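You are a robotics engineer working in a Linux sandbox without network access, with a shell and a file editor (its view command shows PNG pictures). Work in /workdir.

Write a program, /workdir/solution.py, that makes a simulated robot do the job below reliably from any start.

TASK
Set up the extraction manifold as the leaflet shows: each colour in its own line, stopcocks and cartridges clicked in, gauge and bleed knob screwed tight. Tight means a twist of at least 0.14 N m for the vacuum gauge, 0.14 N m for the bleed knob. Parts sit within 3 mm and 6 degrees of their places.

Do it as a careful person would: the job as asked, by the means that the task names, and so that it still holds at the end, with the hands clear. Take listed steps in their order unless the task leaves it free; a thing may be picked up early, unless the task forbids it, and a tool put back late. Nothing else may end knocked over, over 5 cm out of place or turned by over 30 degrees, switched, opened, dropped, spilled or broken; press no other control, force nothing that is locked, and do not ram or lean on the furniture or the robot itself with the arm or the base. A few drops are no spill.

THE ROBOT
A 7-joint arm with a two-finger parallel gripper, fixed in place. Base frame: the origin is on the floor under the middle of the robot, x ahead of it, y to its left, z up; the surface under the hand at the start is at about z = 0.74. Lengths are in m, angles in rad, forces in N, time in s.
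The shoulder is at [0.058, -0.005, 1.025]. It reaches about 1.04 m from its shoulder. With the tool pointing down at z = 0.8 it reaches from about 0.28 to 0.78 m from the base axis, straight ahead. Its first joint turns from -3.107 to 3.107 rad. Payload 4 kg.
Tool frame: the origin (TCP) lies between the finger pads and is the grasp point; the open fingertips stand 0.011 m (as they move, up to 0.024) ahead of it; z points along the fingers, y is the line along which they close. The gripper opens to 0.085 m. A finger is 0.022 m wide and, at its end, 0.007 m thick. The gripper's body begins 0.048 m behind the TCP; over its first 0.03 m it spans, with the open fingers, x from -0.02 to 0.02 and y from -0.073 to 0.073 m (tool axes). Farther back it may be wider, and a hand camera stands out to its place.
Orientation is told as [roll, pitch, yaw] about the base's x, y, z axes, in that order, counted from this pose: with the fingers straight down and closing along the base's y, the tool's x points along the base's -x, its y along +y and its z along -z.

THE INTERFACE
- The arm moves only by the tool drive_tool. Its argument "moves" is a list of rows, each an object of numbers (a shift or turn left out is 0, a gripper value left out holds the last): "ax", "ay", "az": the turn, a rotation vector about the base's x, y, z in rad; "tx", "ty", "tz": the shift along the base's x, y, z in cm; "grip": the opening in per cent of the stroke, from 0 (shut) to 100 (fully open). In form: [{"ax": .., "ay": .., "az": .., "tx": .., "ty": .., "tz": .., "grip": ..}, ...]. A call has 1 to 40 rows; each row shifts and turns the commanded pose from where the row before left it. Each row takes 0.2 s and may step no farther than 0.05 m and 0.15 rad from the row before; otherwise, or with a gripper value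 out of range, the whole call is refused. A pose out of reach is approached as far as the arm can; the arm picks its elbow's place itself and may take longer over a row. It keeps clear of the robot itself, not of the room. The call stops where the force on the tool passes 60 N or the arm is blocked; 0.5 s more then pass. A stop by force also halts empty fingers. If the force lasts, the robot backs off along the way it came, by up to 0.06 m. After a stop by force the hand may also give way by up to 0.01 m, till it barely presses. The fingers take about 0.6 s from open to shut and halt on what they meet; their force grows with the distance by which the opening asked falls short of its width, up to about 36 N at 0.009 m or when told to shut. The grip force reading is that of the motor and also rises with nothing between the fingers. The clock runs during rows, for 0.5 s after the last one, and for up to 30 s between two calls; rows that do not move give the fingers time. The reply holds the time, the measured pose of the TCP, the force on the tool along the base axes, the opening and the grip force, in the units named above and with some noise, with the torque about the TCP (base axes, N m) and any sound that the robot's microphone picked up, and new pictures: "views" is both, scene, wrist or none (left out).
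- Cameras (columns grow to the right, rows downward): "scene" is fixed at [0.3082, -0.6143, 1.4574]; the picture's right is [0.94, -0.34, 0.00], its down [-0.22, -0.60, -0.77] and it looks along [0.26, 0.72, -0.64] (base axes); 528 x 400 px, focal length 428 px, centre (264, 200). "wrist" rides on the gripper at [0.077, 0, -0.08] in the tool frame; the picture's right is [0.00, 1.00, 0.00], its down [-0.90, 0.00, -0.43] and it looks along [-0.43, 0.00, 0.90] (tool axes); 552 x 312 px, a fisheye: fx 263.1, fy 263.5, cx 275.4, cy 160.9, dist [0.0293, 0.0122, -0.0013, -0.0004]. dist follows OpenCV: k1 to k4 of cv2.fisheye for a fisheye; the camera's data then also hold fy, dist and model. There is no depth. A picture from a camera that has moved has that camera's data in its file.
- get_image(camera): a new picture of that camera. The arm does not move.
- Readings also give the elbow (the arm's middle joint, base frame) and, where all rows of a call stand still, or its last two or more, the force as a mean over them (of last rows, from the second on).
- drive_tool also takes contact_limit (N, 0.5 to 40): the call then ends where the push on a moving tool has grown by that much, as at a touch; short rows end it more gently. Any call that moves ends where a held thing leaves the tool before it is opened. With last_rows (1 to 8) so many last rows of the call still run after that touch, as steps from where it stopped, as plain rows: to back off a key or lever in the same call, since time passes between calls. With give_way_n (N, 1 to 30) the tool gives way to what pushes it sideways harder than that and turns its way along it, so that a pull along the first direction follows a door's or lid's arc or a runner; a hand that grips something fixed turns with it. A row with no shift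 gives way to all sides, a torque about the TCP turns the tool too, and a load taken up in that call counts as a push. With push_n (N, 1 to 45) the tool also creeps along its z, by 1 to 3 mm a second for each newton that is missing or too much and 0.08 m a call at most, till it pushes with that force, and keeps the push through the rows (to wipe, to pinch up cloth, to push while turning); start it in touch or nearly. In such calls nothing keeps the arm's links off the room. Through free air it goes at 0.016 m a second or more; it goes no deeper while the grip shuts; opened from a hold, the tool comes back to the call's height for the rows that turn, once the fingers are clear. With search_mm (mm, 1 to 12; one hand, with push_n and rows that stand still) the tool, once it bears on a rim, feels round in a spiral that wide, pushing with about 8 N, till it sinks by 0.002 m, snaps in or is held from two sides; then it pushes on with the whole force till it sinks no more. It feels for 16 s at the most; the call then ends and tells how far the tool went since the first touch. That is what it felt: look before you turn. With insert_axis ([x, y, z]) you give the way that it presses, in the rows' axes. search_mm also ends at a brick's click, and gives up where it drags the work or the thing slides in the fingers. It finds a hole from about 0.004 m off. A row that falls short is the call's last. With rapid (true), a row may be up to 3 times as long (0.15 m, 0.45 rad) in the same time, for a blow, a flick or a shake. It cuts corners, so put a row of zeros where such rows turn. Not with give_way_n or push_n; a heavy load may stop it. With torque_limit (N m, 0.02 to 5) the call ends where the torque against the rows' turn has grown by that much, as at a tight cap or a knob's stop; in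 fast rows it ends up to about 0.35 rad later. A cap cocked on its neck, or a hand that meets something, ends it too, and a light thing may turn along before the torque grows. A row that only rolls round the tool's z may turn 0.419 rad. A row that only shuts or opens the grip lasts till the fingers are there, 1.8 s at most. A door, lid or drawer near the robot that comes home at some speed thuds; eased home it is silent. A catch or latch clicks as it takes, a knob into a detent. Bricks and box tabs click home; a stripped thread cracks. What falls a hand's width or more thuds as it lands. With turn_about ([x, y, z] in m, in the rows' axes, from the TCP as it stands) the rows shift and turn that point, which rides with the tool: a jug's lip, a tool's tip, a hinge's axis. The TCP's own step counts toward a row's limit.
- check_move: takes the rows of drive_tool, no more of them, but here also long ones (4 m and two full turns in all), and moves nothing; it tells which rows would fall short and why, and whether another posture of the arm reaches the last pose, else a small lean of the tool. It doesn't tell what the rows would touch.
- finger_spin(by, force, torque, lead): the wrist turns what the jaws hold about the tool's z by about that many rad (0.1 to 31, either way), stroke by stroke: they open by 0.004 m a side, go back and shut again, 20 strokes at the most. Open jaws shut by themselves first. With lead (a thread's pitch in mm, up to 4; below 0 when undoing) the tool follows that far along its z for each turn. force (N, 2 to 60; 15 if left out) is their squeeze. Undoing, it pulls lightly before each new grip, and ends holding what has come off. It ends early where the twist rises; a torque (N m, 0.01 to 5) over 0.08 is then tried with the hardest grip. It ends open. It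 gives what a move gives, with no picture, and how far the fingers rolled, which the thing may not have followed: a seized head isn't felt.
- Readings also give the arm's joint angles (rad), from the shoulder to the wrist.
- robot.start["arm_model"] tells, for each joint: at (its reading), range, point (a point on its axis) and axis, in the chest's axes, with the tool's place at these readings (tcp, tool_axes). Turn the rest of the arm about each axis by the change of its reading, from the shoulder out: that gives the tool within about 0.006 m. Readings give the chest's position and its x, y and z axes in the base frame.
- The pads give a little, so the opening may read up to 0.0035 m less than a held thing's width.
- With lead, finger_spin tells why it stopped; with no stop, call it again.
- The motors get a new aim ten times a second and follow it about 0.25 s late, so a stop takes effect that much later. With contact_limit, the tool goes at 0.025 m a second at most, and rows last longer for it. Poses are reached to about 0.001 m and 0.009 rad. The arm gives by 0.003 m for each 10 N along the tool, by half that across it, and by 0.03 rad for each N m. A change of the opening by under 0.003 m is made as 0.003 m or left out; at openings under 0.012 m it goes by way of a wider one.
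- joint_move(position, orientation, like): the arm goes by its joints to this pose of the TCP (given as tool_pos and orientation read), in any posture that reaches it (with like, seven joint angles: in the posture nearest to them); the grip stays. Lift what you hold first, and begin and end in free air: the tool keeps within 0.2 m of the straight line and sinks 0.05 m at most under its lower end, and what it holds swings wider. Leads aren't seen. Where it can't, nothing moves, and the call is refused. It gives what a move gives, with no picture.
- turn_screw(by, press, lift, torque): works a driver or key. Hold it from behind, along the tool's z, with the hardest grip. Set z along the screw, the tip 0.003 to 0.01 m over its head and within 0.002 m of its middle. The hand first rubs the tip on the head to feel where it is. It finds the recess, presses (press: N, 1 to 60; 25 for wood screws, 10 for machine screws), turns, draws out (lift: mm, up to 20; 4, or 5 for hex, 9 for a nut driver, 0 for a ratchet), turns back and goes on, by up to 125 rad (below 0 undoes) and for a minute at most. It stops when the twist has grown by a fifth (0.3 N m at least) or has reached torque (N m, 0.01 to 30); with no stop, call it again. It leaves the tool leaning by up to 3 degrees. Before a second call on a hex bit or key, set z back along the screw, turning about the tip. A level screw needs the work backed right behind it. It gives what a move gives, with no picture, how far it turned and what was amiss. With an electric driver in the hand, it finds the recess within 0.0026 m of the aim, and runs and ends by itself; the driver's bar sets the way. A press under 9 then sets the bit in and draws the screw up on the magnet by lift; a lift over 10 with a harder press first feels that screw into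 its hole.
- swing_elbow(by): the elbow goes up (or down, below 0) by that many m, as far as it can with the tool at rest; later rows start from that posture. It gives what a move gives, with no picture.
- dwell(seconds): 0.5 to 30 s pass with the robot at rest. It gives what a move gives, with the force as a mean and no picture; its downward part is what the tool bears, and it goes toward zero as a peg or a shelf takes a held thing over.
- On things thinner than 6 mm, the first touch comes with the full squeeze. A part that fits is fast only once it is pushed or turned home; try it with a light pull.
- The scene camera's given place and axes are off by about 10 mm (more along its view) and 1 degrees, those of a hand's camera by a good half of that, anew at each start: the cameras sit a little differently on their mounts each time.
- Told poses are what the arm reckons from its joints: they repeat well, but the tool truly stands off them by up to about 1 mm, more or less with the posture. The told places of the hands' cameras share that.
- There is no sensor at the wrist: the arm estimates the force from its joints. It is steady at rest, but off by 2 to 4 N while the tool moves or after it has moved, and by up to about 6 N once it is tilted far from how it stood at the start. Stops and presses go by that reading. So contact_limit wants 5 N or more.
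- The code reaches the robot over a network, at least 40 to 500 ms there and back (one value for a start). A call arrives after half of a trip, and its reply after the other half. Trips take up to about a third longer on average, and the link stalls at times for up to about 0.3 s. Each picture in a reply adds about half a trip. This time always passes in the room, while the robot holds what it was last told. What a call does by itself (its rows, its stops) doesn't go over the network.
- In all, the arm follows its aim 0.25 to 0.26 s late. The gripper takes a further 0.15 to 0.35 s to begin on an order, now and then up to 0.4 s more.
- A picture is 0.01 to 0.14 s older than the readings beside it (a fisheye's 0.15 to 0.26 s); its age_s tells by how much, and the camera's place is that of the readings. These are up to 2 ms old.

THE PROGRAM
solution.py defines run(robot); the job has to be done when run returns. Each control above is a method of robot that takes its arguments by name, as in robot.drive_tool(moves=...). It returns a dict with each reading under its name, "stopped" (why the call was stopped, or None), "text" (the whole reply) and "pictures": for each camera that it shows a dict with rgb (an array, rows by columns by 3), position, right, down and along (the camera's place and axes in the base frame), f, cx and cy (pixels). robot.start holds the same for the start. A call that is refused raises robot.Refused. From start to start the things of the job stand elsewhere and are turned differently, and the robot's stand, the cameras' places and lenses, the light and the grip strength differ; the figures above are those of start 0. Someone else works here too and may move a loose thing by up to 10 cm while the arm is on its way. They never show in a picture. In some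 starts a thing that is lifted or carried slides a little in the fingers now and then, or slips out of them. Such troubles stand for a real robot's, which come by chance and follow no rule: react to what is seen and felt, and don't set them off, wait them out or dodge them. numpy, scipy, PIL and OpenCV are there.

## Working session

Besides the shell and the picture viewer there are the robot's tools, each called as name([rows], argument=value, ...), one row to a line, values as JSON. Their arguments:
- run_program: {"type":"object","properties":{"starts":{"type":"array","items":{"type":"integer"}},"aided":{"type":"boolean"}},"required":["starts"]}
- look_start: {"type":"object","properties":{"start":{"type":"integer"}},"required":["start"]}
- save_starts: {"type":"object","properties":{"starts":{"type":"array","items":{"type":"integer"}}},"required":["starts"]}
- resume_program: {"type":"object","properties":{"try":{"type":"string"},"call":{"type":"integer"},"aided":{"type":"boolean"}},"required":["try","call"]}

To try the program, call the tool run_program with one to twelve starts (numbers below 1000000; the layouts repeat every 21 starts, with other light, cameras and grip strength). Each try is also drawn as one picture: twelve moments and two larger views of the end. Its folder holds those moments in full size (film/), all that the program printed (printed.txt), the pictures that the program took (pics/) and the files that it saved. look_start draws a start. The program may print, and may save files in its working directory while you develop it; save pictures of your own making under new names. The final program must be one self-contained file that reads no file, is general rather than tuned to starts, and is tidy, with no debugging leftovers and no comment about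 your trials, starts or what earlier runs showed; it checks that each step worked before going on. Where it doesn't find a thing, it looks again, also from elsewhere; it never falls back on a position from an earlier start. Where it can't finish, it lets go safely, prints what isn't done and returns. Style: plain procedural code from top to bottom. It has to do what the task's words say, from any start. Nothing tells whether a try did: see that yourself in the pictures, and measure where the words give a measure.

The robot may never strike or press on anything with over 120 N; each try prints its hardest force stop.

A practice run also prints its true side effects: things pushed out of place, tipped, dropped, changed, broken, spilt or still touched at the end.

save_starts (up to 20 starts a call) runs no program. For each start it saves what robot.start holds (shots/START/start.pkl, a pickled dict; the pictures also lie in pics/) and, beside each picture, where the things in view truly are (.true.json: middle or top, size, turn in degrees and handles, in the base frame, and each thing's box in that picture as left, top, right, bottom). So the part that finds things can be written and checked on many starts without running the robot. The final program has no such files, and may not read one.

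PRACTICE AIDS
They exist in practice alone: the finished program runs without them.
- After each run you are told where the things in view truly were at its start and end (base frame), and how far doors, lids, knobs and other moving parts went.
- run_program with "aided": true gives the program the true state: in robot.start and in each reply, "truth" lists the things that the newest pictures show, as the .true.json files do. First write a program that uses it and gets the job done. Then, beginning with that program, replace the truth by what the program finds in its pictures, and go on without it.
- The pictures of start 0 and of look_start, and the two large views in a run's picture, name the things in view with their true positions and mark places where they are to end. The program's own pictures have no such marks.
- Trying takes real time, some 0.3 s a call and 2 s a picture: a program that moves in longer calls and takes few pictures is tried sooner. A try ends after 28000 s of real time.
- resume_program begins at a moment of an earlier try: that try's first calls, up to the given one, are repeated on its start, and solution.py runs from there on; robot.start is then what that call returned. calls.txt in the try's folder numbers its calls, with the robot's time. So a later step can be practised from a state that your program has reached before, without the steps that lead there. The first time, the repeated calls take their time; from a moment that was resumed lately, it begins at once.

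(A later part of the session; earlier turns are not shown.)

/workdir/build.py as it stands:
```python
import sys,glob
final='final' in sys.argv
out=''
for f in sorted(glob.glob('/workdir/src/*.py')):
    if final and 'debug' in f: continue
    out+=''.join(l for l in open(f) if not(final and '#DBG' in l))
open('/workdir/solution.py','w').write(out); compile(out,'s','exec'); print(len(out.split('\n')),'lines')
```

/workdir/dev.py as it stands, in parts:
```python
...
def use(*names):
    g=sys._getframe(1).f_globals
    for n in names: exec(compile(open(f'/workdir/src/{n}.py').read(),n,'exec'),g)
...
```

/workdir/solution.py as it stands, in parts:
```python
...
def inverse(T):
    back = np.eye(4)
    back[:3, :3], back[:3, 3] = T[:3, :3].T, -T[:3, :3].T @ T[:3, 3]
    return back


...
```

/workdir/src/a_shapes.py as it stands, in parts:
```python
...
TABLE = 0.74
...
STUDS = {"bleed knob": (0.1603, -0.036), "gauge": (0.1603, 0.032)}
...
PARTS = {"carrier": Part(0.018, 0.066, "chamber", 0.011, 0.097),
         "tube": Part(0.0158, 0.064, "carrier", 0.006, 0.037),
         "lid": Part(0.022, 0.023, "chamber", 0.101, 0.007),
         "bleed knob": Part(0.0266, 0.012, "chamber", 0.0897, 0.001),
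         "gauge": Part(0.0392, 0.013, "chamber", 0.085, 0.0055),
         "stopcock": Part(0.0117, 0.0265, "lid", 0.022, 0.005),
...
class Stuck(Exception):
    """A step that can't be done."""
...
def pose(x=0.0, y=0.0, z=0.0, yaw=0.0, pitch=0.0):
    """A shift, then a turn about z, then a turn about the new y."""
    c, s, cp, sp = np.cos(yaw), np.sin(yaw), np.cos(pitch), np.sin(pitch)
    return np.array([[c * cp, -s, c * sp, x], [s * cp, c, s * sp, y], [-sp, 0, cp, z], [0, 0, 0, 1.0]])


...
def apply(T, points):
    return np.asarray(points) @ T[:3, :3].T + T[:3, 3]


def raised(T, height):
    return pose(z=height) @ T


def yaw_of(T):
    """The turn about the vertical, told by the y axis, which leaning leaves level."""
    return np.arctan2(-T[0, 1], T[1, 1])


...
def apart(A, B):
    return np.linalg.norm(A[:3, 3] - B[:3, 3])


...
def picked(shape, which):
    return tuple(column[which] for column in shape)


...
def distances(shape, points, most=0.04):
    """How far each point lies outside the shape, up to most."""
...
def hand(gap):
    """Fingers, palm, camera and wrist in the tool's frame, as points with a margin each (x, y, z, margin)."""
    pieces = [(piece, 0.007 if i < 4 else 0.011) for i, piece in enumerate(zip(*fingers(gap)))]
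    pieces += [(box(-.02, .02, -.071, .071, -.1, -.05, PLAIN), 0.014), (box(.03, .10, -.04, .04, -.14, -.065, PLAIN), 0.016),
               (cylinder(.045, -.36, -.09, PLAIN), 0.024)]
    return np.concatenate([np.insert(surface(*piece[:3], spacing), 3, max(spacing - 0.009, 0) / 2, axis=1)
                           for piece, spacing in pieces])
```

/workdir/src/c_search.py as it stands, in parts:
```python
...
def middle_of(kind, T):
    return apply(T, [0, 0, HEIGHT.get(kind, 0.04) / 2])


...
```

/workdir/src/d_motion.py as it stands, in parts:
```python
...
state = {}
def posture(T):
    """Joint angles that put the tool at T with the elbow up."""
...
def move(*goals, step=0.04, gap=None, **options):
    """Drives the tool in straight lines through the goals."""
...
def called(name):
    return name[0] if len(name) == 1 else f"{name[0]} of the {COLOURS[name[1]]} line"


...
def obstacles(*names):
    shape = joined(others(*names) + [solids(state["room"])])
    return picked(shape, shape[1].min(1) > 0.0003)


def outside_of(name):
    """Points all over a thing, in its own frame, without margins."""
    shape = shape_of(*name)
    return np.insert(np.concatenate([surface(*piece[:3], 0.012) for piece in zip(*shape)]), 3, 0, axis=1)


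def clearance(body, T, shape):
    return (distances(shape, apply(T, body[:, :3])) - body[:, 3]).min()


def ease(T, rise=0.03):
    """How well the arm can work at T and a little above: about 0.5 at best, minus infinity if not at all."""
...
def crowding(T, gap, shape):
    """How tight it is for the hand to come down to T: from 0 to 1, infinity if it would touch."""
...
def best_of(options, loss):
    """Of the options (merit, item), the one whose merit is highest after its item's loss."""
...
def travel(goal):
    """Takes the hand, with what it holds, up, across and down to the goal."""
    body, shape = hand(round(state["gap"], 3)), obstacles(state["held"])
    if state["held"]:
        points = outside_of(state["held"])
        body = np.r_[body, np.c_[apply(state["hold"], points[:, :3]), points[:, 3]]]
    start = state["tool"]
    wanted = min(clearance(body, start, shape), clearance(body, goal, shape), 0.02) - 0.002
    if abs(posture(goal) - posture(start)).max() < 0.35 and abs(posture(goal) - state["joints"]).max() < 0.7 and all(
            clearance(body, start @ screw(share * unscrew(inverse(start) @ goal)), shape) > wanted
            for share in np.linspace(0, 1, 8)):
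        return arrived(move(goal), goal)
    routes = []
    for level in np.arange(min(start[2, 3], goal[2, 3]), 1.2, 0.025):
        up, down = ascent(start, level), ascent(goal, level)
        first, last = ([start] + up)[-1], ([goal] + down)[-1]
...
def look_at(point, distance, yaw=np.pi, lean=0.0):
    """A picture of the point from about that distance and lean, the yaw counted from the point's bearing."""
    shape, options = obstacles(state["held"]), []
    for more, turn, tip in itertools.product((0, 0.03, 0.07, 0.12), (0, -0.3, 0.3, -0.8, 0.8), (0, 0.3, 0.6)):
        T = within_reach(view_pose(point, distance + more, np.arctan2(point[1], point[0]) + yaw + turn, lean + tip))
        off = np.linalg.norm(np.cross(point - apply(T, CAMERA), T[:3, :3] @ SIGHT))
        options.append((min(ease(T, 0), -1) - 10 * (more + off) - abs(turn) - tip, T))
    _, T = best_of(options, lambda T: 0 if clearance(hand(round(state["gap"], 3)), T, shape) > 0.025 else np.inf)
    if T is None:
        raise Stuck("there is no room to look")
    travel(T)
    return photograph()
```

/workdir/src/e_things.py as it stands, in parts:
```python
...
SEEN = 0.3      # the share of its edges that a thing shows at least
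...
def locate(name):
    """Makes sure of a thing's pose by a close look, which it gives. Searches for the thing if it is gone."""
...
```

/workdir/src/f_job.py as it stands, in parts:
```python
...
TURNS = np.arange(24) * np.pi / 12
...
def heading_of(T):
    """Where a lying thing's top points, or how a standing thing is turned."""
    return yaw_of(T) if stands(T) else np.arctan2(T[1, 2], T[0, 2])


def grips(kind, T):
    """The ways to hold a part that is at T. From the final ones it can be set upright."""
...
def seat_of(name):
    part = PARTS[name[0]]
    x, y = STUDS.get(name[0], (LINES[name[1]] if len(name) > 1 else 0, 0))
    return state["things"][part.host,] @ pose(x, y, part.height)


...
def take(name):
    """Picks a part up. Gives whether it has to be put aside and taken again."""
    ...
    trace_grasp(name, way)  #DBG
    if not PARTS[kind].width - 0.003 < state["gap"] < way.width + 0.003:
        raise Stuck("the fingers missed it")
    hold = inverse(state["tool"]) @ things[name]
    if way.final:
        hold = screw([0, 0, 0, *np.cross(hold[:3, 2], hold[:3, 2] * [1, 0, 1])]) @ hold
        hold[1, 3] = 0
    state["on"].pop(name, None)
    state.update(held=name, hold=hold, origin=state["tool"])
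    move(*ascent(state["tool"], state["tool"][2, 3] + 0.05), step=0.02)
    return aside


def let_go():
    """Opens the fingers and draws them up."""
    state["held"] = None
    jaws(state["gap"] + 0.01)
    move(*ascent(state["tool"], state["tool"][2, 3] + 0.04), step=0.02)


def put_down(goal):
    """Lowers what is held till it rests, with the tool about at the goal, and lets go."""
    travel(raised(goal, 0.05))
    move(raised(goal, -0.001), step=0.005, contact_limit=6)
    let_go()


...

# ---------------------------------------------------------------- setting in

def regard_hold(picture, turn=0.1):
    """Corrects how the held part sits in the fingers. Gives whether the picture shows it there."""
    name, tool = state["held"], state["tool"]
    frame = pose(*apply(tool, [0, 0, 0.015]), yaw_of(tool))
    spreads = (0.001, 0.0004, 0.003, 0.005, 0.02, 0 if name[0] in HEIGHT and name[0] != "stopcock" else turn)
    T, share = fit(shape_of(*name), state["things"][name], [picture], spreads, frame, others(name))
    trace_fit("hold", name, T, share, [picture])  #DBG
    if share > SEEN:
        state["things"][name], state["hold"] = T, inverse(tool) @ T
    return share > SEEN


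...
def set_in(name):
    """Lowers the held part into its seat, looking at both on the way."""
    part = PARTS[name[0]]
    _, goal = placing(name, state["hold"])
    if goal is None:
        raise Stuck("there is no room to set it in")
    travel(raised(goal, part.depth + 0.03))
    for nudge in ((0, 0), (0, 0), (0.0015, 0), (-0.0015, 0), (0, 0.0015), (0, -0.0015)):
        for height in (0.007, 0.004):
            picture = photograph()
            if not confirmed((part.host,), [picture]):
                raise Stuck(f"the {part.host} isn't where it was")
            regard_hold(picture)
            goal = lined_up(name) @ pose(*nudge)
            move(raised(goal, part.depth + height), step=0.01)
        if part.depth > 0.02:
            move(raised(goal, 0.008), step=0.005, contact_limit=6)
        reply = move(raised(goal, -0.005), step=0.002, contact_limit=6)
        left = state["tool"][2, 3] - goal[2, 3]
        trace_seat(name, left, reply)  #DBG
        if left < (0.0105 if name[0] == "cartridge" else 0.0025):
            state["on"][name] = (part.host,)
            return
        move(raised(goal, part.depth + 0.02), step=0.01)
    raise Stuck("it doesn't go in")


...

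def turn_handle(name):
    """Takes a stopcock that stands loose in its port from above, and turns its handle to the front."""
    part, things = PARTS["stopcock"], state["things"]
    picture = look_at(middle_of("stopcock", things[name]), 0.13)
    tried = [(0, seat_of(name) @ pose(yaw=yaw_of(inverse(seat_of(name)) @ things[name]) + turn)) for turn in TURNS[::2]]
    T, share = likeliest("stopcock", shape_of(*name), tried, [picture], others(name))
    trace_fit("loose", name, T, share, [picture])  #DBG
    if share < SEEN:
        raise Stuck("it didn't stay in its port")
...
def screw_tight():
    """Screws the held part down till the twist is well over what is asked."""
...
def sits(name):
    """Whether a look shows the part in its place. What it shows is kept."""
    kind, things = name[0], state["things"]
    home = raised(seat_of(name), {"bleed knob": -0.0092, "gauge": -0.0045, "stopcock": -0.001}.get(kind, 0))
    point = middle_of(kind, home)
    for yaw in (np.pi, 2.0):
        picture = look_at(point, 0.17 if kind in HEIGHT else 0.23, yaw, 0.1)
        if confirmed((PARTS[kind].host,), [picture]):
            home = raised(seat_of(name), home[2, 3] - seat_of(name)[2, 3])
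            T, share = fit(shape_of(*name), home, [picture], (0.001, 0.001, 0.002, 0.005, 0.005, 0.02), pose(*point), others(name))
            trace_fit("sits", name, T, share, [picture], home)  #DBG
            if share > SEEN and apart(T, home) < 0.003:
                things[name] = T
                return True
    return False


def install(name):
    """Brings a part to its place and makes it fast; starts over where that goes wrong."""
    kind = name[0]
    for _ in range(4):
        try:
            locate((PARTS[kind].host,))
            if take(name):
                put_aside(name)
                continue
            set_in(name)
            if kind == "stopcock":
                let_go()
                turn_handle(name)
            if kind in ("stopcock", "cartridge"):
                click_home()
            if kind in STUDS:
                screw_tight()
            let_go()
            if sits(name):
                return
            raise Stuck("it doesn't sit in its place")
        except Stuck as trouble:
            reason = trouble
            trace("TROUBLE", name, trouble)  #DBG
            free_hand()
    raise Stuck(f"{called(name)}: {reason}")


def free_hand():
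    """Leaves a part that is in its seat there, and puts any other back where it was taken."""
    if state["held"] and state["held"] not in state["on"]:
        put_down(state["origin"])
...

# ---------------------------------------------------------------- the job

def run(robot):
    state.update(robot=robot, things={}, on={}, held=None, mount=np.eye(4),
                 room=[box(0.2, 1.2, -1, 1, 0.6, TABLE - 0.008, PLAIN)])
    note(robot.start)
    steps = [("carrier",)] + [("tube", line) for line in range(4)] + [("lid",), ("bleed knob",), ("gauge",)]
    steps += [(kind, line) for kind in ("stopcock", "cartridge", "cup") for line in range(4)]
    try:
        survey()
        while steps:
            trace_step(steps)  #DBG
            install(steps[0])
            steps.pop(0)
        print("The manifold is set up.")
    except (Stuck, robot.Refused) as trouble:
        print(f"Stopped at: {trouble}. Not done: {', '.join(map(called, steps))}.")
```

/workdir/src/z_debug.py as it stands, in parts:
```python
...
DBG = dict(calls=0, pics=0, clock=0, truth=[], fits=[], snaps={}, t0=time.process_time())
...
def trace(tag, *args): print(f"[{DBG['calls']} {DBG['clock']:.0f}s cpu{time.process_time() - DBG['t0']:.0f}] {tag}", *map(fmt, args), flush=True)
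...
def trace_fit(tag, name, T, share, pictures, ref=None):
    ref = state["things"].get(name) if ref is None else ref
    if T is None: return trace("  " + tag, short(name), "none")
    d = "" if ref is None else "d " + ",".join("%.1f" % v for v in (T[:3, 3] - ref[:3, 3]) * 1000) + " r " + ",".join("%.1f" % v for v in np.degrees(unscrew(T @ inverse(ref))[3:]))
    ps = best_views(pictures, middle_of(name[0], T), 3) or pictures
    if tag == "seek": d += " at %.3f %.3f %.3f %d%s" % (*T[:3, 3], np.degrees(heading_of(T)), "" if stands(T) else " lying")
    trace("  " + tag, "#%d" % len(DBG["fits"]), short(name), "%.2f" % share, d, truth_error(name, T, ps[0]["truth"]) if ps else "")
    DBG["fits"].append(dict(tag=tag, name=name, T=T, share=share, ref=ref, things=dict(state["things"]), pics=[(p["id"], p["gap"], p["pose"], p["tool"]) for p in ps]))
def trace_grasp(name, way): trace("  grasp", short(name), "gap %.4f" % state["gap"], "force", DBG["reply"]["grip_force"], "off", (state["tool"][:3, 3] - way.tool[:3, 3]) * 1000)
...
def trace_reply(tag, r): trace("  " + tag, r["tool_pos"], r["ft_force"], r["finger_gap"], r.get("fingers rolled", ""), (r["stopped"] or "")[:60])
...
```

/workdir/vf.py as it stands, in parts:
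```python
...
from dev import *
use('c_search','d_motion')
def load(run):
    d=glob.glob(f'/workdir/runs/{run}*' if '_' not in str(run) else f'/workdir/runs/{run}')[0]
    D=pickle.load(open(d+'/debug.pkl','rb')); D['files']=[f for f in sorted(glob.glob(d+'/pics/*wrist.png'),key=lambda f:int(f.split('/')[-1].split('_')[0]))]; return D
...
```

View /workdir/v/m.png

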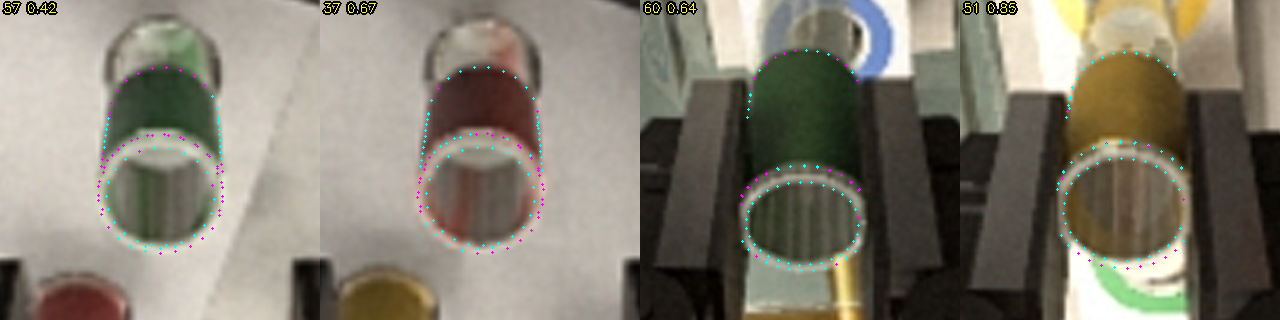

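```bash
cd /workdir; cat > ed.py <<'EOF'
def sub(f,a,b):
    f='/workdir/src/'+f+'.py'; s=open(f).read(); assert s.count(a)==1,(f,a,s.count(a)); open(f,'w').write(s.replace(a,b))
def cut(f,a,b,new):
    """replace from the text a up to (not including) the text b"""
    f='/workdir/src/'+f+'.py'; s=open(f).read(); i=s.index(a); j=s.index(b,i+1) if b else len(s); open(f,'w').write(s[:i]+new+s[j:])
EOF
python3 - <<'EOF'
from ed import *
sub('d_motion','''    body, shape = hand(round(state["gap"], 3)), obstacles(state["held"])
    if state["held"]:
        points = outside_of(state["held"])
        body = np.r_[body, np.c_[apply(state["hold"], points[:, :3]), points[:, 3]]]
    start = state["tool"]
''','''    body, shape, start = laden_hand(), obstacles(state["held"]), state["tool"]
''')
sub('d_motion','''def clearance(''','''def laden_hand():
    """The hand as it is, with what it holds."""
    body = hand(round(state["gap"], 3))
    if state["held"]:
        body = np.r_[body, np.insert(apply(state["hold"], outside_of(state["held"])[:, :3]), 3, 0, axis=1)]
    return body


def clearance(''')
sub('d_motion','''    shape, options = obstacles(state["held"]), []''','''    body, shape, options = laden_hand(), obstacles(state["held"]), []''')
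sub('d_motion','''clearance(hand(round(state["gap"], 3)), T, shape) > 0.025''','''clearance(body, T, shape) > 0.025''')
sub('f_job','spreads = (0.001, 0.0004, 0.003, 0.005, 0.02,','spreads = (0.001, 0.0004, 0.003, 0, 0.01,')
sub('f_job','origin=state["tool"])','origin=state["tool"] @ hold)')
cut('f_job','def put_down(goal)','# ---------------------------------------------------------------- setting in','''def put_down(T):
    """Lowers the held part till it rests, about at T, and lets go."""
    goal = T @ inverse(state["hold"])
    travel(raised(goal, 0.05))
    move(raised(goal, -0.001), step=0.005, contact_limit=6)
    let_go()


def put_aside(name):
    """Puts the held part where it is easy to take again."""
    shape, body, back = obstacles(name), outside_of(name), inverse(state["hold"])
    rest = inverse(pose(*middle_of(name[0], state["origin"])[:2], 0, heading_of(state["origin"]))) @ state["origin"]
    options = []
    for x, y in itertools.product(*(np.arange(a + 0.04, b - 0.04, 0.03) for a, b in state["area"].T)):
        for turn in (np.pi, np.pi + 0.7, np.pi - 0.7) if 0.38 < np.hypot(x, y) < 0.68 else ():
            T = pose(x, y, 0, np.arctan2(y, x) + turn) @ rest
            room = clearance(body, T, picked(shape, shape[0][:, 2, 3] > TABLE))
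            if room > 0.015:
                options.append((ease(T @ back) + 30 * room - apart(T, state["origin"]), T))
    _, T = best_of(options, lambda T: crowding(T @ back, state["gap"] + 0.01, shape)
                   + crowding(grips(name[0], T)[0].tool, 0.045, shape))
    if T is None:
        raise Stuck("there is no room to put it aside")
    put_down(T)


''')
cut('f_job','''        if left < (0.0105''','def turn_handle','''        if clicks() if name[0] == "cartridge" else left < max(part.depth / 2, 0.003):
            state["on"][name] = (part.host,)
            return
        move(raised(goal, part.depth + 0.02), step=0.01)
    raise Stuck("it doesn't go in")


def clicks():
    """Pushes the held part down firmly. Gives whether it clicked."""
    reply = move(raised(state["tool"], -0.03), step=0.0015, contact_limit=26)
    trace_reply("push", reply)  #DBG
    return "snap" in reply["text"]


''')
sub('f_job','''            if share > SEEN and apart(T, home) < 0.003:
                things[name] = T
                return True''','''            if share > SEEN and apart(T, home) < 0.003:
                things[name] = raised(T, home[2, 3] - T[2, 3])
                return True''')
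cut('f_job','def install(name)','# ---------------------------------------------------------------- the job','''def install(name):
    """Brings a part to its place and makes it fast; starts over where that goes wrong."""
    kind = name[0]
    for _ in range(5):
        try:
            if state["held"]:
                locate((PARTS[kind].host,))
            elif take(name):
                put_aside(name)
                continue
            set_in(name)
            if kind == "stopcock":
                let_go()
                turn_handle(name)
                if not (clicks() or clicks()):
                    raise Stuck("it doesn't click in")
            if kind in STUDS:
                screw_tight()
            let_go()
            if sits(name):
                return
            raise Stuck("it doesn't sit in its place")
        except Stuck as trouble:
            reason = trouble
            trace("TROUBLE", name, trouble)  #DBG
            if not state["held"] or name in state["on"]:
                let_go()
    raise Stuck(f"{called(name)}: {reason}")


''')
sub('f_job','''Not done: {', '.join(map(called, steps))}.")
''','''Not done: {', '.join(map(called, steps))}.")
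        if state["held"]:
            put_down(state["origin"])
''')
sub('z_debug','things=dict(state["things"]),','things=dict(state["things"]), truth=ps[0]["truth"] if ps else [],')
EOF
python3 build.py
```

```text
1378 lines
```

run_program(starts=[12], aided=true)

```text
start 12: the program ran to its end; ended at 1404 s after 511 calls; force stops 0; side effects: none; picture: runs/021_start12/film.png
truly, at the start (base frame, m): glass vacuum chamber middle [0.571, 0.087, 0.794], turned -87.0 degrees; tube carrier middle [0.388, 0.322, 0.783], turned -175.0 degrees; chamber lid middle [0.394, 0.138, 0.76], turned -106.0 degrees; collection tube middle [0.645, 0.336, 0.784], turned -84.0 degrees; sample cup middle [0.406, -0.2, 0.764], turned 138.0 degrees; collection tube middle [0.636, 0.428, 0.784], turned -84.0 degrees; sample cup middle [0.69, -0.212, 0.764], turned 96.0 degrees; collection tube middle [0.65, 0.291, 0.784], turned -84.0 degrees; sample cup middle [0.632, -0.33, 0.764], turned -104.0 degrees; collection tube middle [0.641, 0.382, 0.784], turned -84.0 degrees; sample cup middle [0.383, -0.312, 0.764], turned 156.0 degrees; stopcock middle [0.523, -0.257, 0.746], turned -150.0 degrees; sorbent cartridge middle [0.602, 0.286, 0.779], turned -84.0 degrees; stopcock middle [0.694, -0.089, 0.746], turned 36.0 degrees; sorbent cartridge middle [0.597, 0.332, 0.779], turned -84.0 degrees; stopcock middle [0.484, -0.268, 0.746], turned 55.0 degrees
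truly, at the end (base frame, m): glass vacuum chamber middle [0.571, 0.087, 0.794], turned -87.0 degrees; tube carrier middle [0.559, 0.119, 0.794], turned -87.0 degrees; chamber lid middle [0.561, 0.118, 0.861], turned -87.0 degrees; sample cup middle [0.406, -0.2, 0.764], turned 138.0 degrees; sample cup middle [0.69, -0.212, 0.764], turned 96.0 degrees; sample cup middle [0.632, -0.33, 0.764], turned -104.0 degrees; sample cup middle [0.383, -0.312, 0.764], turned 156.0 degrees; stopcock middle [0.558, 0.087, 0.879], turned -93.0 degrees; stopcock middle [0.457, -0.115, 0.746], turned -105.0 degrees; vacuum gauge middle [0.6, -0.041, 0.836], turned 45.0 degrees; bleed knob middle [0.532, -0.044, 0.835], turned 27.0 degrees; low parts block middle [0.6, -0.188, 0.75], turned -94.0 degrees; red tube end middle [0.34, -0.38, 0.746], turned -175.0 degrees; green tube end middle [0.3, -0.391, 0.746], turned -175.0 degrees; leaflet middle [0.825, -0.152, 0.873], turned -89.0 degrees
0.1 3.7deg
[434 1262s cpu65] STEP stopcock3
[437 1267s cpu65]   confirm #142 stopcock3 0.63 d 0.6,-0.7,-1.0 r -9.1,-3.2,1.1 T:none
[437 1267s cpu65] grip ('stopcock', 3) (16, True) -4.124
[440 1273s cpu65]   confirm #143 stopcock3 0.63 d -0.2,0.1,-0.7 r -1.3,-1.5,-0.1 T:none
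[444 1280s cpu65]   grasp stopcock3 gap 0.0209 force 24.600 off [-0.54  0.2  -0.28]
[453 1310s cpu67]   confirm #144 stopcock3 0.68 d -2.4,1.5,2.7 r -28.3,-25.3,-0.3 T:none
[453 1310s cpu67] grip ('stopcock', 3) (2, True) -2.916
[456 1316s cpu67]   confirm #145 stopcock3 0.73 d -0.2,0.1,0.3 r 1.2,-2.2,0.0 T:none
[460 1323s cpu67]   grasp stopcock3 gap 0.0115 force 22.100 off [0.46 0.15 0.9 ]
[467 1337s cpu69]   confirm #146 stopcock3 0.71 d 0.1,-5.2,-0.1 r 5.6,-1.3,-0.4 T:none
[467 1337s cpu69] grip ('stopcock', 3) (2, True) -2.705
[470 1341s cpu69]   confirm #147 stopcock3 0.72 d 0.1,-0.1,-0.2 r 1.0,-0.3,-0.0 T:none
[474 1348s cpu69]   grasp stopcock3 gap 0.0119 force 21.100 off [-0.1  -0.23  0.  ]
[481 1360s cpu70]   confirm #148 stopcock3 0.59 d 0.8,-2.8,1.6 r -69.4,19.9,-5.3 T:none
[481 1360s cpu70] grip ('stopcock', 3) (2, True) -2.705
[484 1364s cpu70]   confirm #149 stopcock3 0.61 d -0.0,0.0,0.5 r -1.6,-2.4,0.5 T:none
[488 1371s cpu70]   grasp stopcock3 gap 0.0112 force 22.100 off [-0.26  0.31 -0.4 ]
[495 1383s cpu71]   confirm #150 stopcock3 0.62 d 0.0,0.1,0.3 r 6.9,-3.0,1.4 T:none
[495 1383s cpu71] grip ('stopcock', 3) (2, True) -2.705
[498 1387s cpu71]   confirm #151 stopcock3 0.67 d -0.1,0.1,-0.0 r -6.9,0.9,-1.1 T:none
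[502 1394s cpu71]   grasp stopcock3 gap 0.0112 force 22.200 off [-0.48 -0.25 -0.6 ]
Traceback (most recent call last):
  File "solution.py", line 1374, in run
    try: _run(robot)
         ~~~~^^^^^^^
  File "solution.py", line 1316, in run
    install(steps[0])
    ~~~~~~~^^^^^^^^^^
  File "solution.py", line 1301, in install
    raise Stuck(f"{called(name)}: {reason}")
                                   ^^^^^^
UnboundLocalError: cannot access local variable 'reason' where it is not associated with a value
Traceback (most recent call last):
  File "solution.py", line 1374, in run
    try: _run(robot)
         ~~~~^^^^^^^
  File "solution.py", line 1316, in run
    install(steps[0])
    ~~~~~~~^^^^^^^^^^
  File "solution.py", line 1301, in install
    raise Stuck(f"{called(name)}: {reason}")
                                   ^^^^^^
UnboundLocalError: cannot access local variable 'reason' where it is not associated with a value

[507 1403s cpu72] END pics 121
```

```bash
cd /workdir; sed -n '/STEP lid/,/STEP stopcock3/p' runs/021_start12/printed.txt | cut -c1-150 | sed 's/ cpu[0-9]*//; s/ [0-9]*s\]/]/'; grep -E "seat|TROUBLE" runs/021_start12/printed.txt | head -5
```

```text
[205] STEP lid
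[207]   confirm #76 lid 0.91 d -0.1,-0.5,0.0 r 0.0,0.0,-0.1 T:0.2,0.3,0.5 0.1deg
[207] grip ('lid',) (13, False) 0.143
[210]   confirm #77 lid 0.88 d 0.0,0.0,0.0 r 0.0,0.0,0.0 T:0.3,0.3,0.5 0.1deg
[214]   grasp lid gap 0.0216 force 40.800 off [ 0.75 -0.3   0.85]
[218]   confirm #78 chamber 0.83 d 0.4,0.0,0.0 r 0.0,0.0,-0.2 T:0.1,1.2,0.0 0.1deg
[218]   hold #79 lid 0.72 d -0.3,-0.3,-0.1 r -0.1,0.1,-0.3 T:-0.2,0.5,-0.0 -0.1deg
[220]   confirm #80 chamber 0.86 d 0.0,-0.4,0.0 r 0.0,0.0,-0.0 T:0.1,0.8,0.0 0.1deg
[220]   hold #81 lid 0.73 d -0.0,-0.5,-0.3 r -0.1,0.1,-0.0 T:-0.7,0.8,-0.4 0.3deg
[222]   seat lid left 4.2 F [-0.8, 0.3, -1.0] touch
[224]   confirm #82 chamber 0.82 d -0.2,0.2,0.0 r 0.0,0.0,-0.0 T:-0.1,1.0,0.0 0.1deg
[224]   hold #83 lid 0.75 d 0.0,0.2,-4.8 r -0.1,0.2,-0.9 T:-0.4,1.1,-0.2 0.3deg
[226]   confirm #84 chamber 0.71 d 0.4,-0.1,0.0 r 0.0,0.0,0.1 T:0.4,0.9,0.0 0.2deg
[226]   hold #85 lid 0.73 d 0.2,-0.1,0.1 r -0.1,0.2,-0.0 T:-0.6,0.4,-0.2 -0.2deg
[228]   seat lid left -0.3 F [-1.5, -0.4, -0.5] touch
[232]   confirm #86 chamber 0.87 d 0.1,0.7,0.0 r 0.0,0.0,-0.1 T:0.4,1.6,0.0 0.1deg
[232]   sits #87 lid 0.86 d 0.7,-0.2,-0.0 r -0.0,-0.0,0.3 T:0.4,1.3,0.5 0.4deg
[232] STEP bleed knob
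[234]   confirm #88 bleed knob 0.88 d 1.0,-0.3,0.0 r 0.0,0.0,0.0 
[234] grip ('bleed knob',) (11, False) 0.495
[237]   confirm #89 bleed knob 0.85 d -0.2,-0.0,0.0 r 0.0,0.0,0.0 
[241]   grasp bleed knob gap 0.0266 force 40.900 off [ 0.01 -0.44 -0.09]
[244]   confirm #90 chamber 0.66 d 0.6,-1.0,0.0 r 0.0,0.0,-0.1 T:0.9,0.6,0.0 0.0deg
[244]   hold #91 bleed knob 0.62 d 0.2,-0.5,-0.4 r 0.0,-0.0,-0.0 
[246]   confirm #92 chamber 0.58 d -0.4,0.1,0.0 r 0.0,0.0,-0.3 T:0.3,0.6,0.0 -0.3deg
[246]   hold #93 bleed knob 0.42 d -1.2,-0.5,-1.2 r -0.0,0.2,0.0 
[248]   seat bleed knob left -1.7 F [-0.5, -0.3, 0.9] touch
[249]   spin [0.5317, -0.0424, 0.8632] [-1.2, 1.2, 1.0] 0.041 12.008 
[250]   spin [0.5312, -0.0432, 0.8606] [-0.7, 1.0, 1.3] 0.041 12.008 
[251]   spin [0.5325, -0.0423, 0.859] [-1.7, 1.8, 0.3] 0.040 12.008 
[252]   spin [0.5314, -0.0426, 0.8593] [-0.2, 1.0, 1.2] 0.040 1.239 the twist at the wrist rose to the torque asked for
[258]   confirm #94 chamber 0.68 d 0.2,0.0,0.0 r 0.0,0.0,0.3 T:0.7,0.7,0.0 -0.1deg
[258]   sits #95 bleed knob 0.81 d 0.1,-0.2,1.2 r -0.0,0.1,0.0 
[258] STEP gauge
[261]   confirm #96 gauge 0.54 d 0.5,-1.2,0.0 r 0.0,0.0,0.0 
[261] grip ('gauge',) (11, False) 0.481
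[264]   confirm #97 gauge 0.61 d -0.2,0.1,0.0 r 0.0,0.0,0.0 
[268]   grasp gauge gap 0.0396 force 41.700 off [0.56 0.53 0.12]
[273]   confirm #98 chamber 0.73 d 0.0,0.2,0.0 r 0.0,0.0,-0.6 T:0.4,0.8,0.0 -0.7deg
[273]   hold #99 gauge 0.36 d 0.7,-0.9,1.5 r -2.4,-1.6,-0.0 
[275]   confirm #100 chamber 0.63 d -0.4,0.0,0.0 r 0.0,0.0,0.2 T:0.1,0.9,0.0 -0.5deg
[275]   hold #101 gauge 0.50 d -0.5,-0.1,-0.4 r -0.4,-0.3,0.0 
[277]   seat gauge left 2.0 F [-0.3, -1.2, 1.7] touch
[278]   spin [0.5999, -0.0404, 0.86] [0.2, -0.4, 1.6] 0.058 12.008 
[279]   spin [0.6008, -0.0407, 0.86] [-1.2, 0.3, 1.0] 0.059 6.789 the twist at the wrist rose to the torque asked for
[283]   confirm #102 chamber 0.56 d 0.0,-0.4,0.0 r 0.0,0.0,0.5 T:0.4,0.6,0.0 -0.0deg
[283]   sits #103 gauge 0.42 d -1.9,-0.5,-0.2 r -0.1,-0.9,-0.1 
[283] STEP stopcock0
[286]   confirm #104 stopcock0 0.83 d -0.3,-0.7,0.1 r -0.0,-1.2,-0.7 T:0.2,0.7,-0.7 -1.3deg tilt90
[286] grip ('stopcock', 0) (0, False) -0.781
[291]   confirm #105 stopcock0 0.81 d 0.0,0.1,-0.3 r 0.9,-0.5,0.7 T:0.0,0.6,-0.8 -0.5deg tilt90
[295]   grasp stopcock0 gap 0.0112 force 42.000 off [-0.5   0.33  0.19]
[297]    REFUSED [ 0.51 -0.23  1.04] [-0.14  0.21 -0.02  1.96 -2.12 -0.73  1.5 ] [0.55 0.21 1.04] [0.77 0.77 0.   1.01 0.67 1.75 1.07]
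[301]   confirm #106 lid 0.70 d -0.3,0.6,0.0 r -0.0,-0.0,-0.3 T:0.1,1.0,0.5 -0.0deg
[301]   hold #107 stopcock0 0.49 d 0.6,-3.1,0.7 r -1.0,-0.3,-2.4 T:-0.4,-2.2,-0.5 -7.9deg tilt2
[303]   confirm #108 lid 0.69 d 0.5,0.1,0.0 r 0.0,-0.0,0.2 T:0.6,1.1,0.5 0.2deg
[303]   hold #109 stopcock0 0.68 d 0.0,0.2,0.1 r -0.4,-0.1,0.8 T:0.4,-2.0,-1.2 -7.2deg tilt1
[305]   seat stopcock0 left -0.8 F [-1.0, -1.4, 1.3] touch
[310]   loose #110 stopcock0 0.60 d -1.1,1.7,0.1 r 0.5,1.6,7.8 T:-0.0,0.8,-1.2 3.6deg
[317]   hold #111 stopcock0 0.43 d -0.3,-0.2,-0.1 r -0.1,-0.4,-2.5 T:-1.2,1.0,-0.6 -0.9deg tilt1
[317] handle 3.045
[319]   hold #112 stopcock0 0.49 d 0.4,0.3,0.8 r -0.1,-0.5,2.3 T:-0.6,0.9,0.2 1.5deg
[319] handle -2.311
[321]   hold #113 stopcock0 0.48 d -0.0,-0.3,-0.5 r -0.1,-0.5,-1.4 T:-1.1,1.2,-0.4 0.1deg tilt1
[321] handle 1.051
[322]    HEARD ['heard: snap']
[322]   push [0.5573, 0.1908, 0.9125] [-1.7, -0.1, 1.5] 0.011  stopped in row 13: the force on the tool changed by as much 
[328]   confirm #114 lid 0.84 d 0.0,0.1,0.0 r 0.0,0.0,0.0 T:0.6,1.2,0.5 0.2deg
[328]   sits #115 stopcock0 0.82 d -0.4,-0.1,-2.1 r -0.0,0.2,-0.0 T:-0.2,0.8,-1.6 -1.8deg
[328] STEP stopcock1
[331]   confirm #116 stopcock1 0.82 d -0.1,-1.0,0.6 r -3.3,7.8,1.4 T:0.2,0.7,-0.3 0.8deg tilt90
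[331] grip ('stopcock', 1) (16, True) -3.739
[334]   confirm #117 stopcock1 0.82 d 0.1,0.1,-0.2 r -1.1,1.5,-0.7 T:0.1,0.6,-0.7 0.1deg tilt90
[338]   grasp stopcock1 gap 0.0212 force 24.100 off [ 0.07 -0.38 -0.18]
[347]   confirm #118 stopcock1 0.76 d -1.3,3.8,-0.4 r -11.8,-1.6,0.3 T:0.2,0.7,-1.2 0.1deg tilt90
[347] grip ('stopcock', 1) (0, False) -0.890
[350]   confirm #119 stopcock1 0.78 d 0.6,-0.5,1.4 r -3.7,-1.0,-0.4 T:0.8,0.3,0.3 -0.4deg tilt90
[354]   grasp stopcock1 gap 0.0115 force 41.800 off [-1.19  0.22  0.79]
[359]   confirm #120 lid 0.74 d -0.3,0.5,0.0 r 0.0,-0.0,0.0 T:0.4,1.6,0.5 0.2deg
[359]   hold #121 stopcock1 0.88 d -0.5,0.1,-0.3 r -0.2,0.0,3.3 T:-0.5,0.9,-0.3 7.2deg tilt1
[361]   confirm #122 lid 0.76 d -0.0,-0.2,0.0 r -0.0,0.0,-0.1 T:0.3,1.4,0.5 0.1deg
[361]   hold #123 stopcock1 0.72 d 0.1,0.1,0.2 r -0.2,0.0,-1.6 T:0.3,1.2,0.2 5.7deg tilt1
[363]   seat stopcock1 left 0.1 F [-3.1, 1.1, 3.0] touch
[368]   loose #124 stopcock1 0.61 d -1.0,-0.7,-0.4 r -0.4,1.8,30.9 T:0.4,-1.4,-0.8 37.6deg
[375]   hold #125 stopcock1 0.54 d -0.4,-0.9,-0.1 r -0.4,-0.7,4.6 T:-0.9,-1.4,-0.8 43.0deg tilt1
[375] handle -4.913
[377]   hold #126 stopcock1 0.44 d -0.0,0.1,0.7 r -0.6,-0.8,-0.3 T:-1.7,-1.4,-0.2 42.7deg tilt1
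[377] handle 0.378
[378]    HEARD ['heard: snap']
[378]   push [0.559, 0.1512, 0.9109] [-2.7, -0.3, 1.7] 0.012  stopped in row 16: the force on the tool changed by as much 
[382]   confirm #127 lid 0.89 d -0.6,-0.1,0.0 r -0.0,-0.0,-0.3 T:-0.3,0.3,0.5 -0.2deg
[382]   sits #128 stopcock1 0.71 d -0.7,-0.1,-2.2 r -0.0,0.3,0.0 T:-2.0,-2.0,-1.7 44.8deg
[382] STEP stopcock2
[385]   confirm #129 stopcock2 0.69 d -0.0,-1.1,-0.7 r -3.6,0.2,1.6 T:0.6,-0.5,-0.2 1.3deg tilt90
[385] grip ('stopcock', 2) (3, True) -2.705
[388]   confirm #130 stopcock2 0.67 d -0.0,0.1,-0.6 r 0.0,-1.5,0.0 T:0.6,-0.4,-0.5 1.3deg tilt90
[392]   grasp stopcock2 gap 0.0112 force 24.400 off [-0.26  0.71 -0.6 ]
[399]   confirm #131 stopcock2 0.85 d -0.5,-4.9,1.3 r 0.8,-10.2,-2.9 T:1.0,0.1,-0.8 -1.3deg tilt90
[399] grip ('stopcock', 2) (0, False) -0.734
[402]   confirm #132 stopcock2 0.79 d 0.1,-0.0,-0.1 r 0.0,-0.0,0.5 T:0.9,0.1,-0.9 -0.8deg tilt90
[406]   grasp stopcock2 gap 0.0112 force 42.200 off [ 0.47 -0.45 -0.01]
[408]    REFUSED [ 0.48 -0.27  0.97] [-0.2   0.36 -0.02  2.04 -1.93 -0.74  1.1 ] [0.57 0.07 0.97] [-0.24  0.78  0.    1.23 -0.65  1.57 -0.
[411]   confirm #133 lid 0.74 d -0.2,0.7,0.0 r 0.0,0.0,0.1 T:-0.5,1.0,0.5 -0.1deg
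[411]   hold #134 stopcock2 0.64 d -1.1,1.5,-1.1 r 0.9,0.2,6.7 T:-0.6,3.0,-0.6 -0.2deg tilt1
[413]   confirm #135 lid 0.80 d -0.1,-0.0,0.0 r -0.0,-0.0,-0.1 T:-0.6,1.0,0.5 -0.2deg
[413]   hold #136 stopcock2 0.70 d 1.0,0.4,-0.1 r 0.9,0.2,-5.3 T:-0.1,2.8,-0.8 -5.7deg tilt2
[415]   seat stopcock2 left -0.5 F [-2.4, 1.3, 4.1] touch
[420]   loose #137 stopcock2 0.55 d -0.5,-2.1,0.1 r 0.8,1.4,8.6 T:0.3,1.0,-0.8 5.0deg
[427]   hold #138 stopcock2 0.47 d 0.5,-0.6,1.3 r -0.7,-1.2,-3.7 T:-0.0,2.1,0.7 5.0deg tilt2
[427] handle 3.849
[429]   hold #139 stopcock2 0.55 d -0.4,-0.4,0.9 r -0.4,-0.9,-1.2 T:-0.7,1.6,0.7 3.7deg tilt2
[429] handle 1.094
[430]    HEARD ['heard: snap']
[430]   push [0.5608, 0.0875, 0.912] [-3.7, -0.7, 2.3] 0.011  stopped in row 13: the force on the tool changed by as much 
[434]   confirm #140 lid 0.89 d 1.2,-0.9,0.0 r -0.0,0.0,-0.1 T:-0.4,1.1,0.5 -0.3deg
[434]   sits #141 stopcock2 0.68 d 0.0,0.4,-0.7 r 0.4,0.4,-2.0 T:0.7,0.3,-0.1 3.7deg
[434] STEP stopcock3
[99 313s cpu54]   seat carrier left -1.1 F [-0.2, 0.5, -0.2] touch
[122 353s cpu54]   seat tube0 left -1.8 F [-0.5, -0.6, 1.8] touch
[147 400s cpu55]   seat tube1 left 0.2 F [-1.7, -0.1, 1.9] touch
[174 447s cpu56]   seat tube2 left 0.1 F [-0.1, -0.5, 1.5] touch
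[199 495s cpu57]   seat tube3 left -0.2 F [-1.2, -1.3, 2.7] touch
```

```bash
cd /workdir; python3 vf.py 021 107 121 110 111 124 125 128 115 99 103 93 96; sed -n '/table/,/STEP tube0/p' runs/021_start12/printed.txt | cut -c1-130 | sed 's/ cpu[0-9]*//; s/ [0-9]*s\]/]/' | grep -v -E "confirm #(9|1[0-5]) |seek #[2-7] " | grep -E "mount|TROUB|STEP|0\.[0-2][0-9] d|carrier"
```

```text
[28] mount [ 0.35  0.26  4.17  0.27 -3.31  3.96] 0.835
[40] mount [-0.19 -1.94  3.56 -3.44 -2.81  4.45] 0.357
[64] mount [ 0.03  0.34  3.46  2.6  -2.01  4.07] 0.793
[64]   seek #11 carrier 0.85  at 0.390 0.326 0.740 -174 T:2.5,4.0,0.0 0.5deg
[76] mount [ 2.58  1.46  3.58 -1.3  -1.71  3.83] 0.867
[76]   confirm #19 carrier 0.85 d -2.6,-2.7,0.0 r 0.0,0.0,-0.0 T:-0.1,1.3,0.0 0.5deg
[81] STEP carrier
[83]   confirm #36 carrier 0.93 d 0.0,0.0,0.0 r 0.0,0.0,-0.0 T:-0.0,1.3,0.0 0.4deg
[83] grip ('carrier',) (6, False) 0.447
[86]   confirm #37 carrier 0.92 d -0.1,-0.2,0.0 r 0.0,0.0,-0.0 T:-0.1,1.0,0.0 0.4deg
[90]   grasp carrier gap 0.0180 force 41.400 off [ 0.13 -0.33  0.5 ]
[94]   hold #39 carrier 0.95 d 0.2,-0.3,-0.7 r 0.0,0.2,0.2 T:0.2,0.3,-0.6 -0.1deg
[96]   hold #41 carrier 0.96 d -0.3,-0.1,-0.2 r 0.0,0.1,0.0 T:0.3,0.7,-1.1 -0.0deg
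[99]   seat carrier left -1.1 F [-0.2, 0.5, -0.2] touch
[103]   sits #43 carrier 0.94 d 0.4,0.7,-1.0 r -0.0,0.0,0.0 T:-0.5,0.8,-1.0 0.3deg
[103] STEP tube0
```

View /workdir/v/m.png

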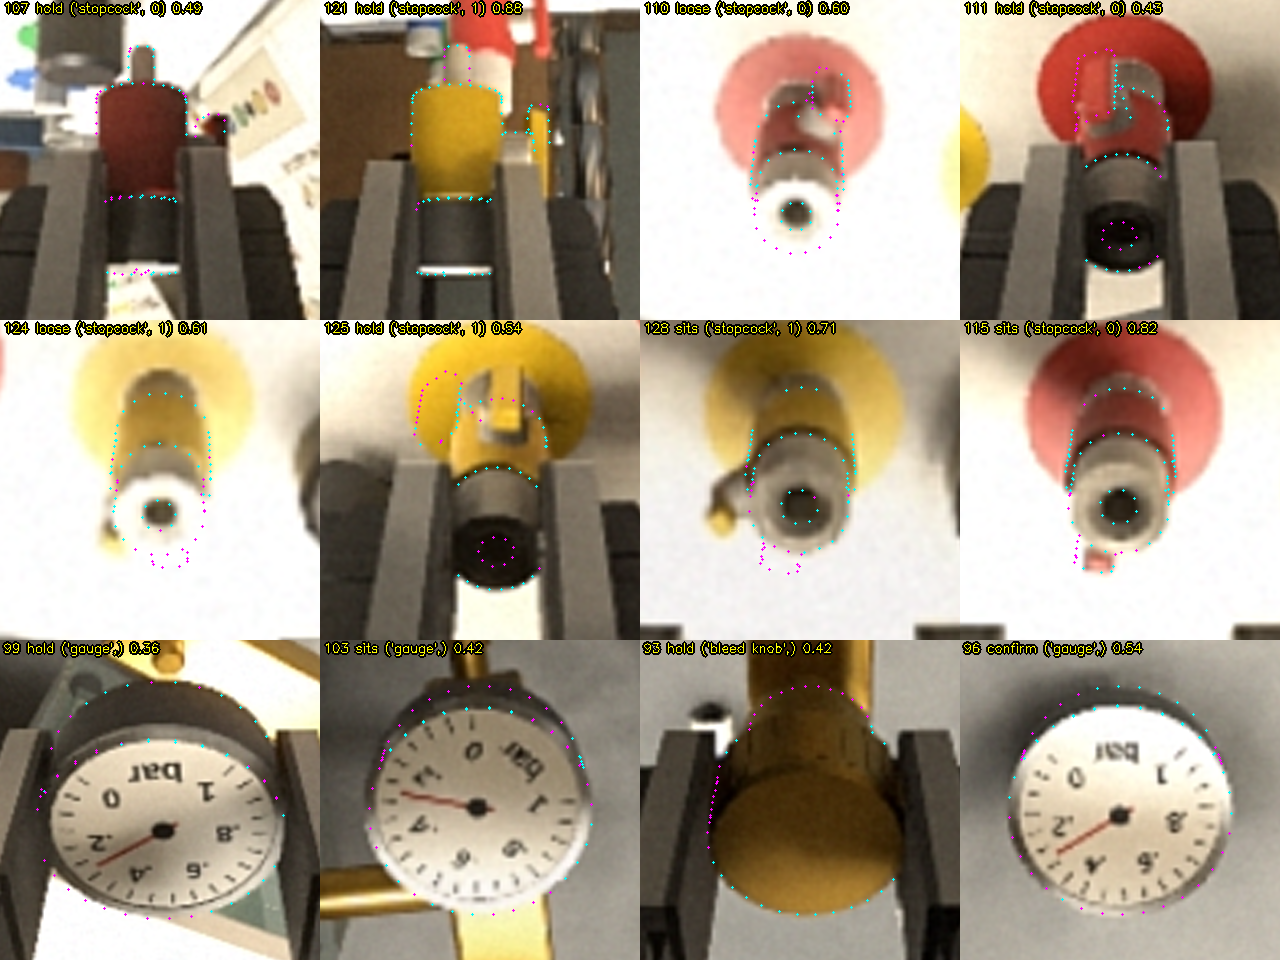

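```bash
cd /workdir; grep -E " lid " runs/021_start12/printed.txt | head -7 | cut -c1-140; cat > t12.py <<'EOF'
from vf import *
use('e_things','f_job')
def trace(*a): print(*a)
D=load('021'); steps,st=pickle.loads(D['snaps'][max(D['snaps'])]); state.update(st); state['things']=D['fits'][150]['things']
name=('stopcock',3); T=state['things'][name]; shape=obstacles(name)
for way in grips('stopcock',T)[:2]:
    hold=inverse(way.tool)@T
    print('pick',ease(way.tool,.06),crowding(way.tool,.0227,shape),clearance(hand(.023),way.tool,shape))
    for turn in TURNS[::2]:
        G=seat_of(name)@pose(yaw=turn)@inverse(hold); b=hand(.022); d=distances(shape,apply(G,b[:,:3]))-b[:,3]
        print('  %.2f ease %.2f clear %.4f at'%(yaw_of(G),ease(G,.035),d.min()),apply(G,b[d.argmin(),:3]),posture(G))
EOF
python3 t12.py
```

```text
[28 61s cpu4]   seek #0 lid 0.53  at 0.395 0.140 0.740 -105 T:0.8,1.9,0.5 0.6deg
[28 61s cpu9]   seek #1 lid 0.83 d 0.6,1.6,0.0 r 0.0,0.0,-0.1 at 0.395 0.141 0.740 -105 T:1.4,3.5,0.5 0.5deg
[30 81s cpu19]   confirm #8 lid 0.94 d -1.4,-0.2,0.0 r 0.0,0.0,0.0 T:-0.1,3.3,0.5 0.5deg
[64 180s cpu24]   seek #9 lid 0.78  at 0.330 0.092 0.740 -105 T:2.9,4.1,0.5 0.2deg
[64 180s cpu28]   seek #10 lid 0.78 d -0.0,-0.6,0.0 r 0.0,0.0,0.0 at 0.330 0.091 0.740 -105 T:2.9,3.5,0.5 0.2deg
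[66 199s cpu38]   confirm #17 lid 0.95 d -1.4,0.0,0.0 r 0.0,0.0,-0.0 T:1.5,3.5,0.5 0.2deg
[76 239s cpu39]   confirm #18 lid 0.78 d -1.2,-2.8,0.0 r 0.0,0.0,0.0 T:0.3,0.8,0.5 0.2deg
pick -inf 0.2079220977268007 0.009410811049042678
  0.26 ease -0.52 clear 0.0148 at [0.5627 0.0665 0.897 ] [-0.0742  0.4259  0.      2.4541  0.4402 -0.6255  2.9969]
  0.78 ease -0.13 clear 0.0152 at [0.5488 0.0475 0.8802] [-0.3977  0.5294  0.      2.1663 -1.5477  0.7836 -0.5999]
  1.31 ease -0.04 clear 0.0152 at [0.5506 0.0399 0.8802] [-0.4334  0.7146  0.      1.7162 -0.9673  1.1523 -0.7804]
  1.83 ease -0.10 clear 0.0152 at [0.5773 0.0398 0.8802] [-0.3411  0.9393  0.      1.1983 -0.6814  1.5869 -0.77  ]
  2.35 ease -inf clear 0.0152 at [0.5792 0.0475 0.8802] [-0.1955  1.2049  0.      0.5933 -0.5042  2.0606 -0.6645]
  2.88 ease -inf clear 0.0150 at [0.5654 0.0665 0.897 ] [-0.027   1.4655  0.      0.     -0.3077  2.5068 -0.4059]
  -2.88 ease -inf clear 0.0118 at [0.5744 0.0747 0.9002] [0.1492 1.4667 0.     0.     0.1472 2.5345 0.1921]
  -2.36 ease -inf clear -0.0002 at [0.5673 0.0843 0.8956] [0.3219 1.345  0.     0.2723 0.4642 2.2817 0.626 ]
  -1.84 ease -0.28 clear -0.0048 at [0.5616 0.1913 0.8903] [0.4783 1.03   0.     0.9919 0.6086 1.7544 0.7395]
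  -1.31 ease -0.04 clear -0.0030 at [0.5523 0.1849 0.87  ] [0.5955 0.7937 0.     1.5325 0.8421 1.3081 0.7914]
  -0.79 ease -0.03 clear -0.0014 at [0.5608 0.0844 0.8955] [0.6207 0.5911 0.     2.0118 1.2797 0.9049 0.6991]
  -0.26 ease -0.41 clear 0.0097 at [0.5537 0.0748 0.9002] [ 0.4228  0.4505  0.      2.38   -0.9265 -0.6508 -2.8153]
pick -inf 0.20960277782891146 0.009370916532236595
  0.26 ease -0.26 clear 0.0148 at [0.5629 0.0665 0.8946] [-0.0293  0.3472  0.      2.2957  0.8172 -0.2516  2.5647]
  0.78 ease 0.06 clear 0.0166 at [0.5625 0.0302 0.8806] [-0.2954  0.457   0.      2.0764 -1.2433  0.6366 -1.0092]
  1.31 ease 0.06 clear 0.0166 at [0.55   0.0375 0.8806] [-0.3497  0.6362  0.      1.7044 -0.8234  1.051  -0.9684]
  1.83 ease 0.07 clear 0.0166 at [0.5567 0.0318 0.8806] [-0.2839  0.8395  0.      1.2702 -0.583   1.4587 -0.832 ]
  2.35 ease -0.30 clear 0.0166 at [0.5653 0.0302 0.8806] [-0.1617  1.0494  0.      0.8114 -0.4003  1.85   -0.6242]
  2.88 ease -inf clear 0.0150 at [0.5651 0.0665 0.8946] [-0.0137  1.2549  0.      0.351  -0.1979  2.2032 -0.3128]
  -2.88 ease -inf clear 0.0118 at [0.5733 0.0744 0.9015] [0.1431 1.3218 0.     0.1982 0.1001 2.3084 0.1566]
  -2.36 ease -inf clear 0.0002 at [0.5644 0.0814 0.8944] [0.2959 1.1263 0.     0.6407 0.3328 1.9862 0.525 ]
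  -1.84 ease -0.02 clear -0.0048 at [0.5616 0.1913 0.8924] [0.4302 0.9164 0.     1.1034 0.5135 1.6051 0.7646]
  -1.31 ease 0.07 clear -0.0031 at [0.5517 0.1871 0.8924] [0.5218 0.7094 0.     1.5495 0.723  1.202  0.9263]
  -0.79 ease 0.06 clear 0.0000 at [0.5637 0.0814 0.8944] [0.5221 0.5182 0.     1.9511 1.055  0.7893 1.0113]
  -0.26 ease -0.14 clear 0.0099 at [0.5548 0.0745 0.9015] [ 0.3407  0.3747  0.      2.2417 -1.3828 -0.3792 -2.2618]
```

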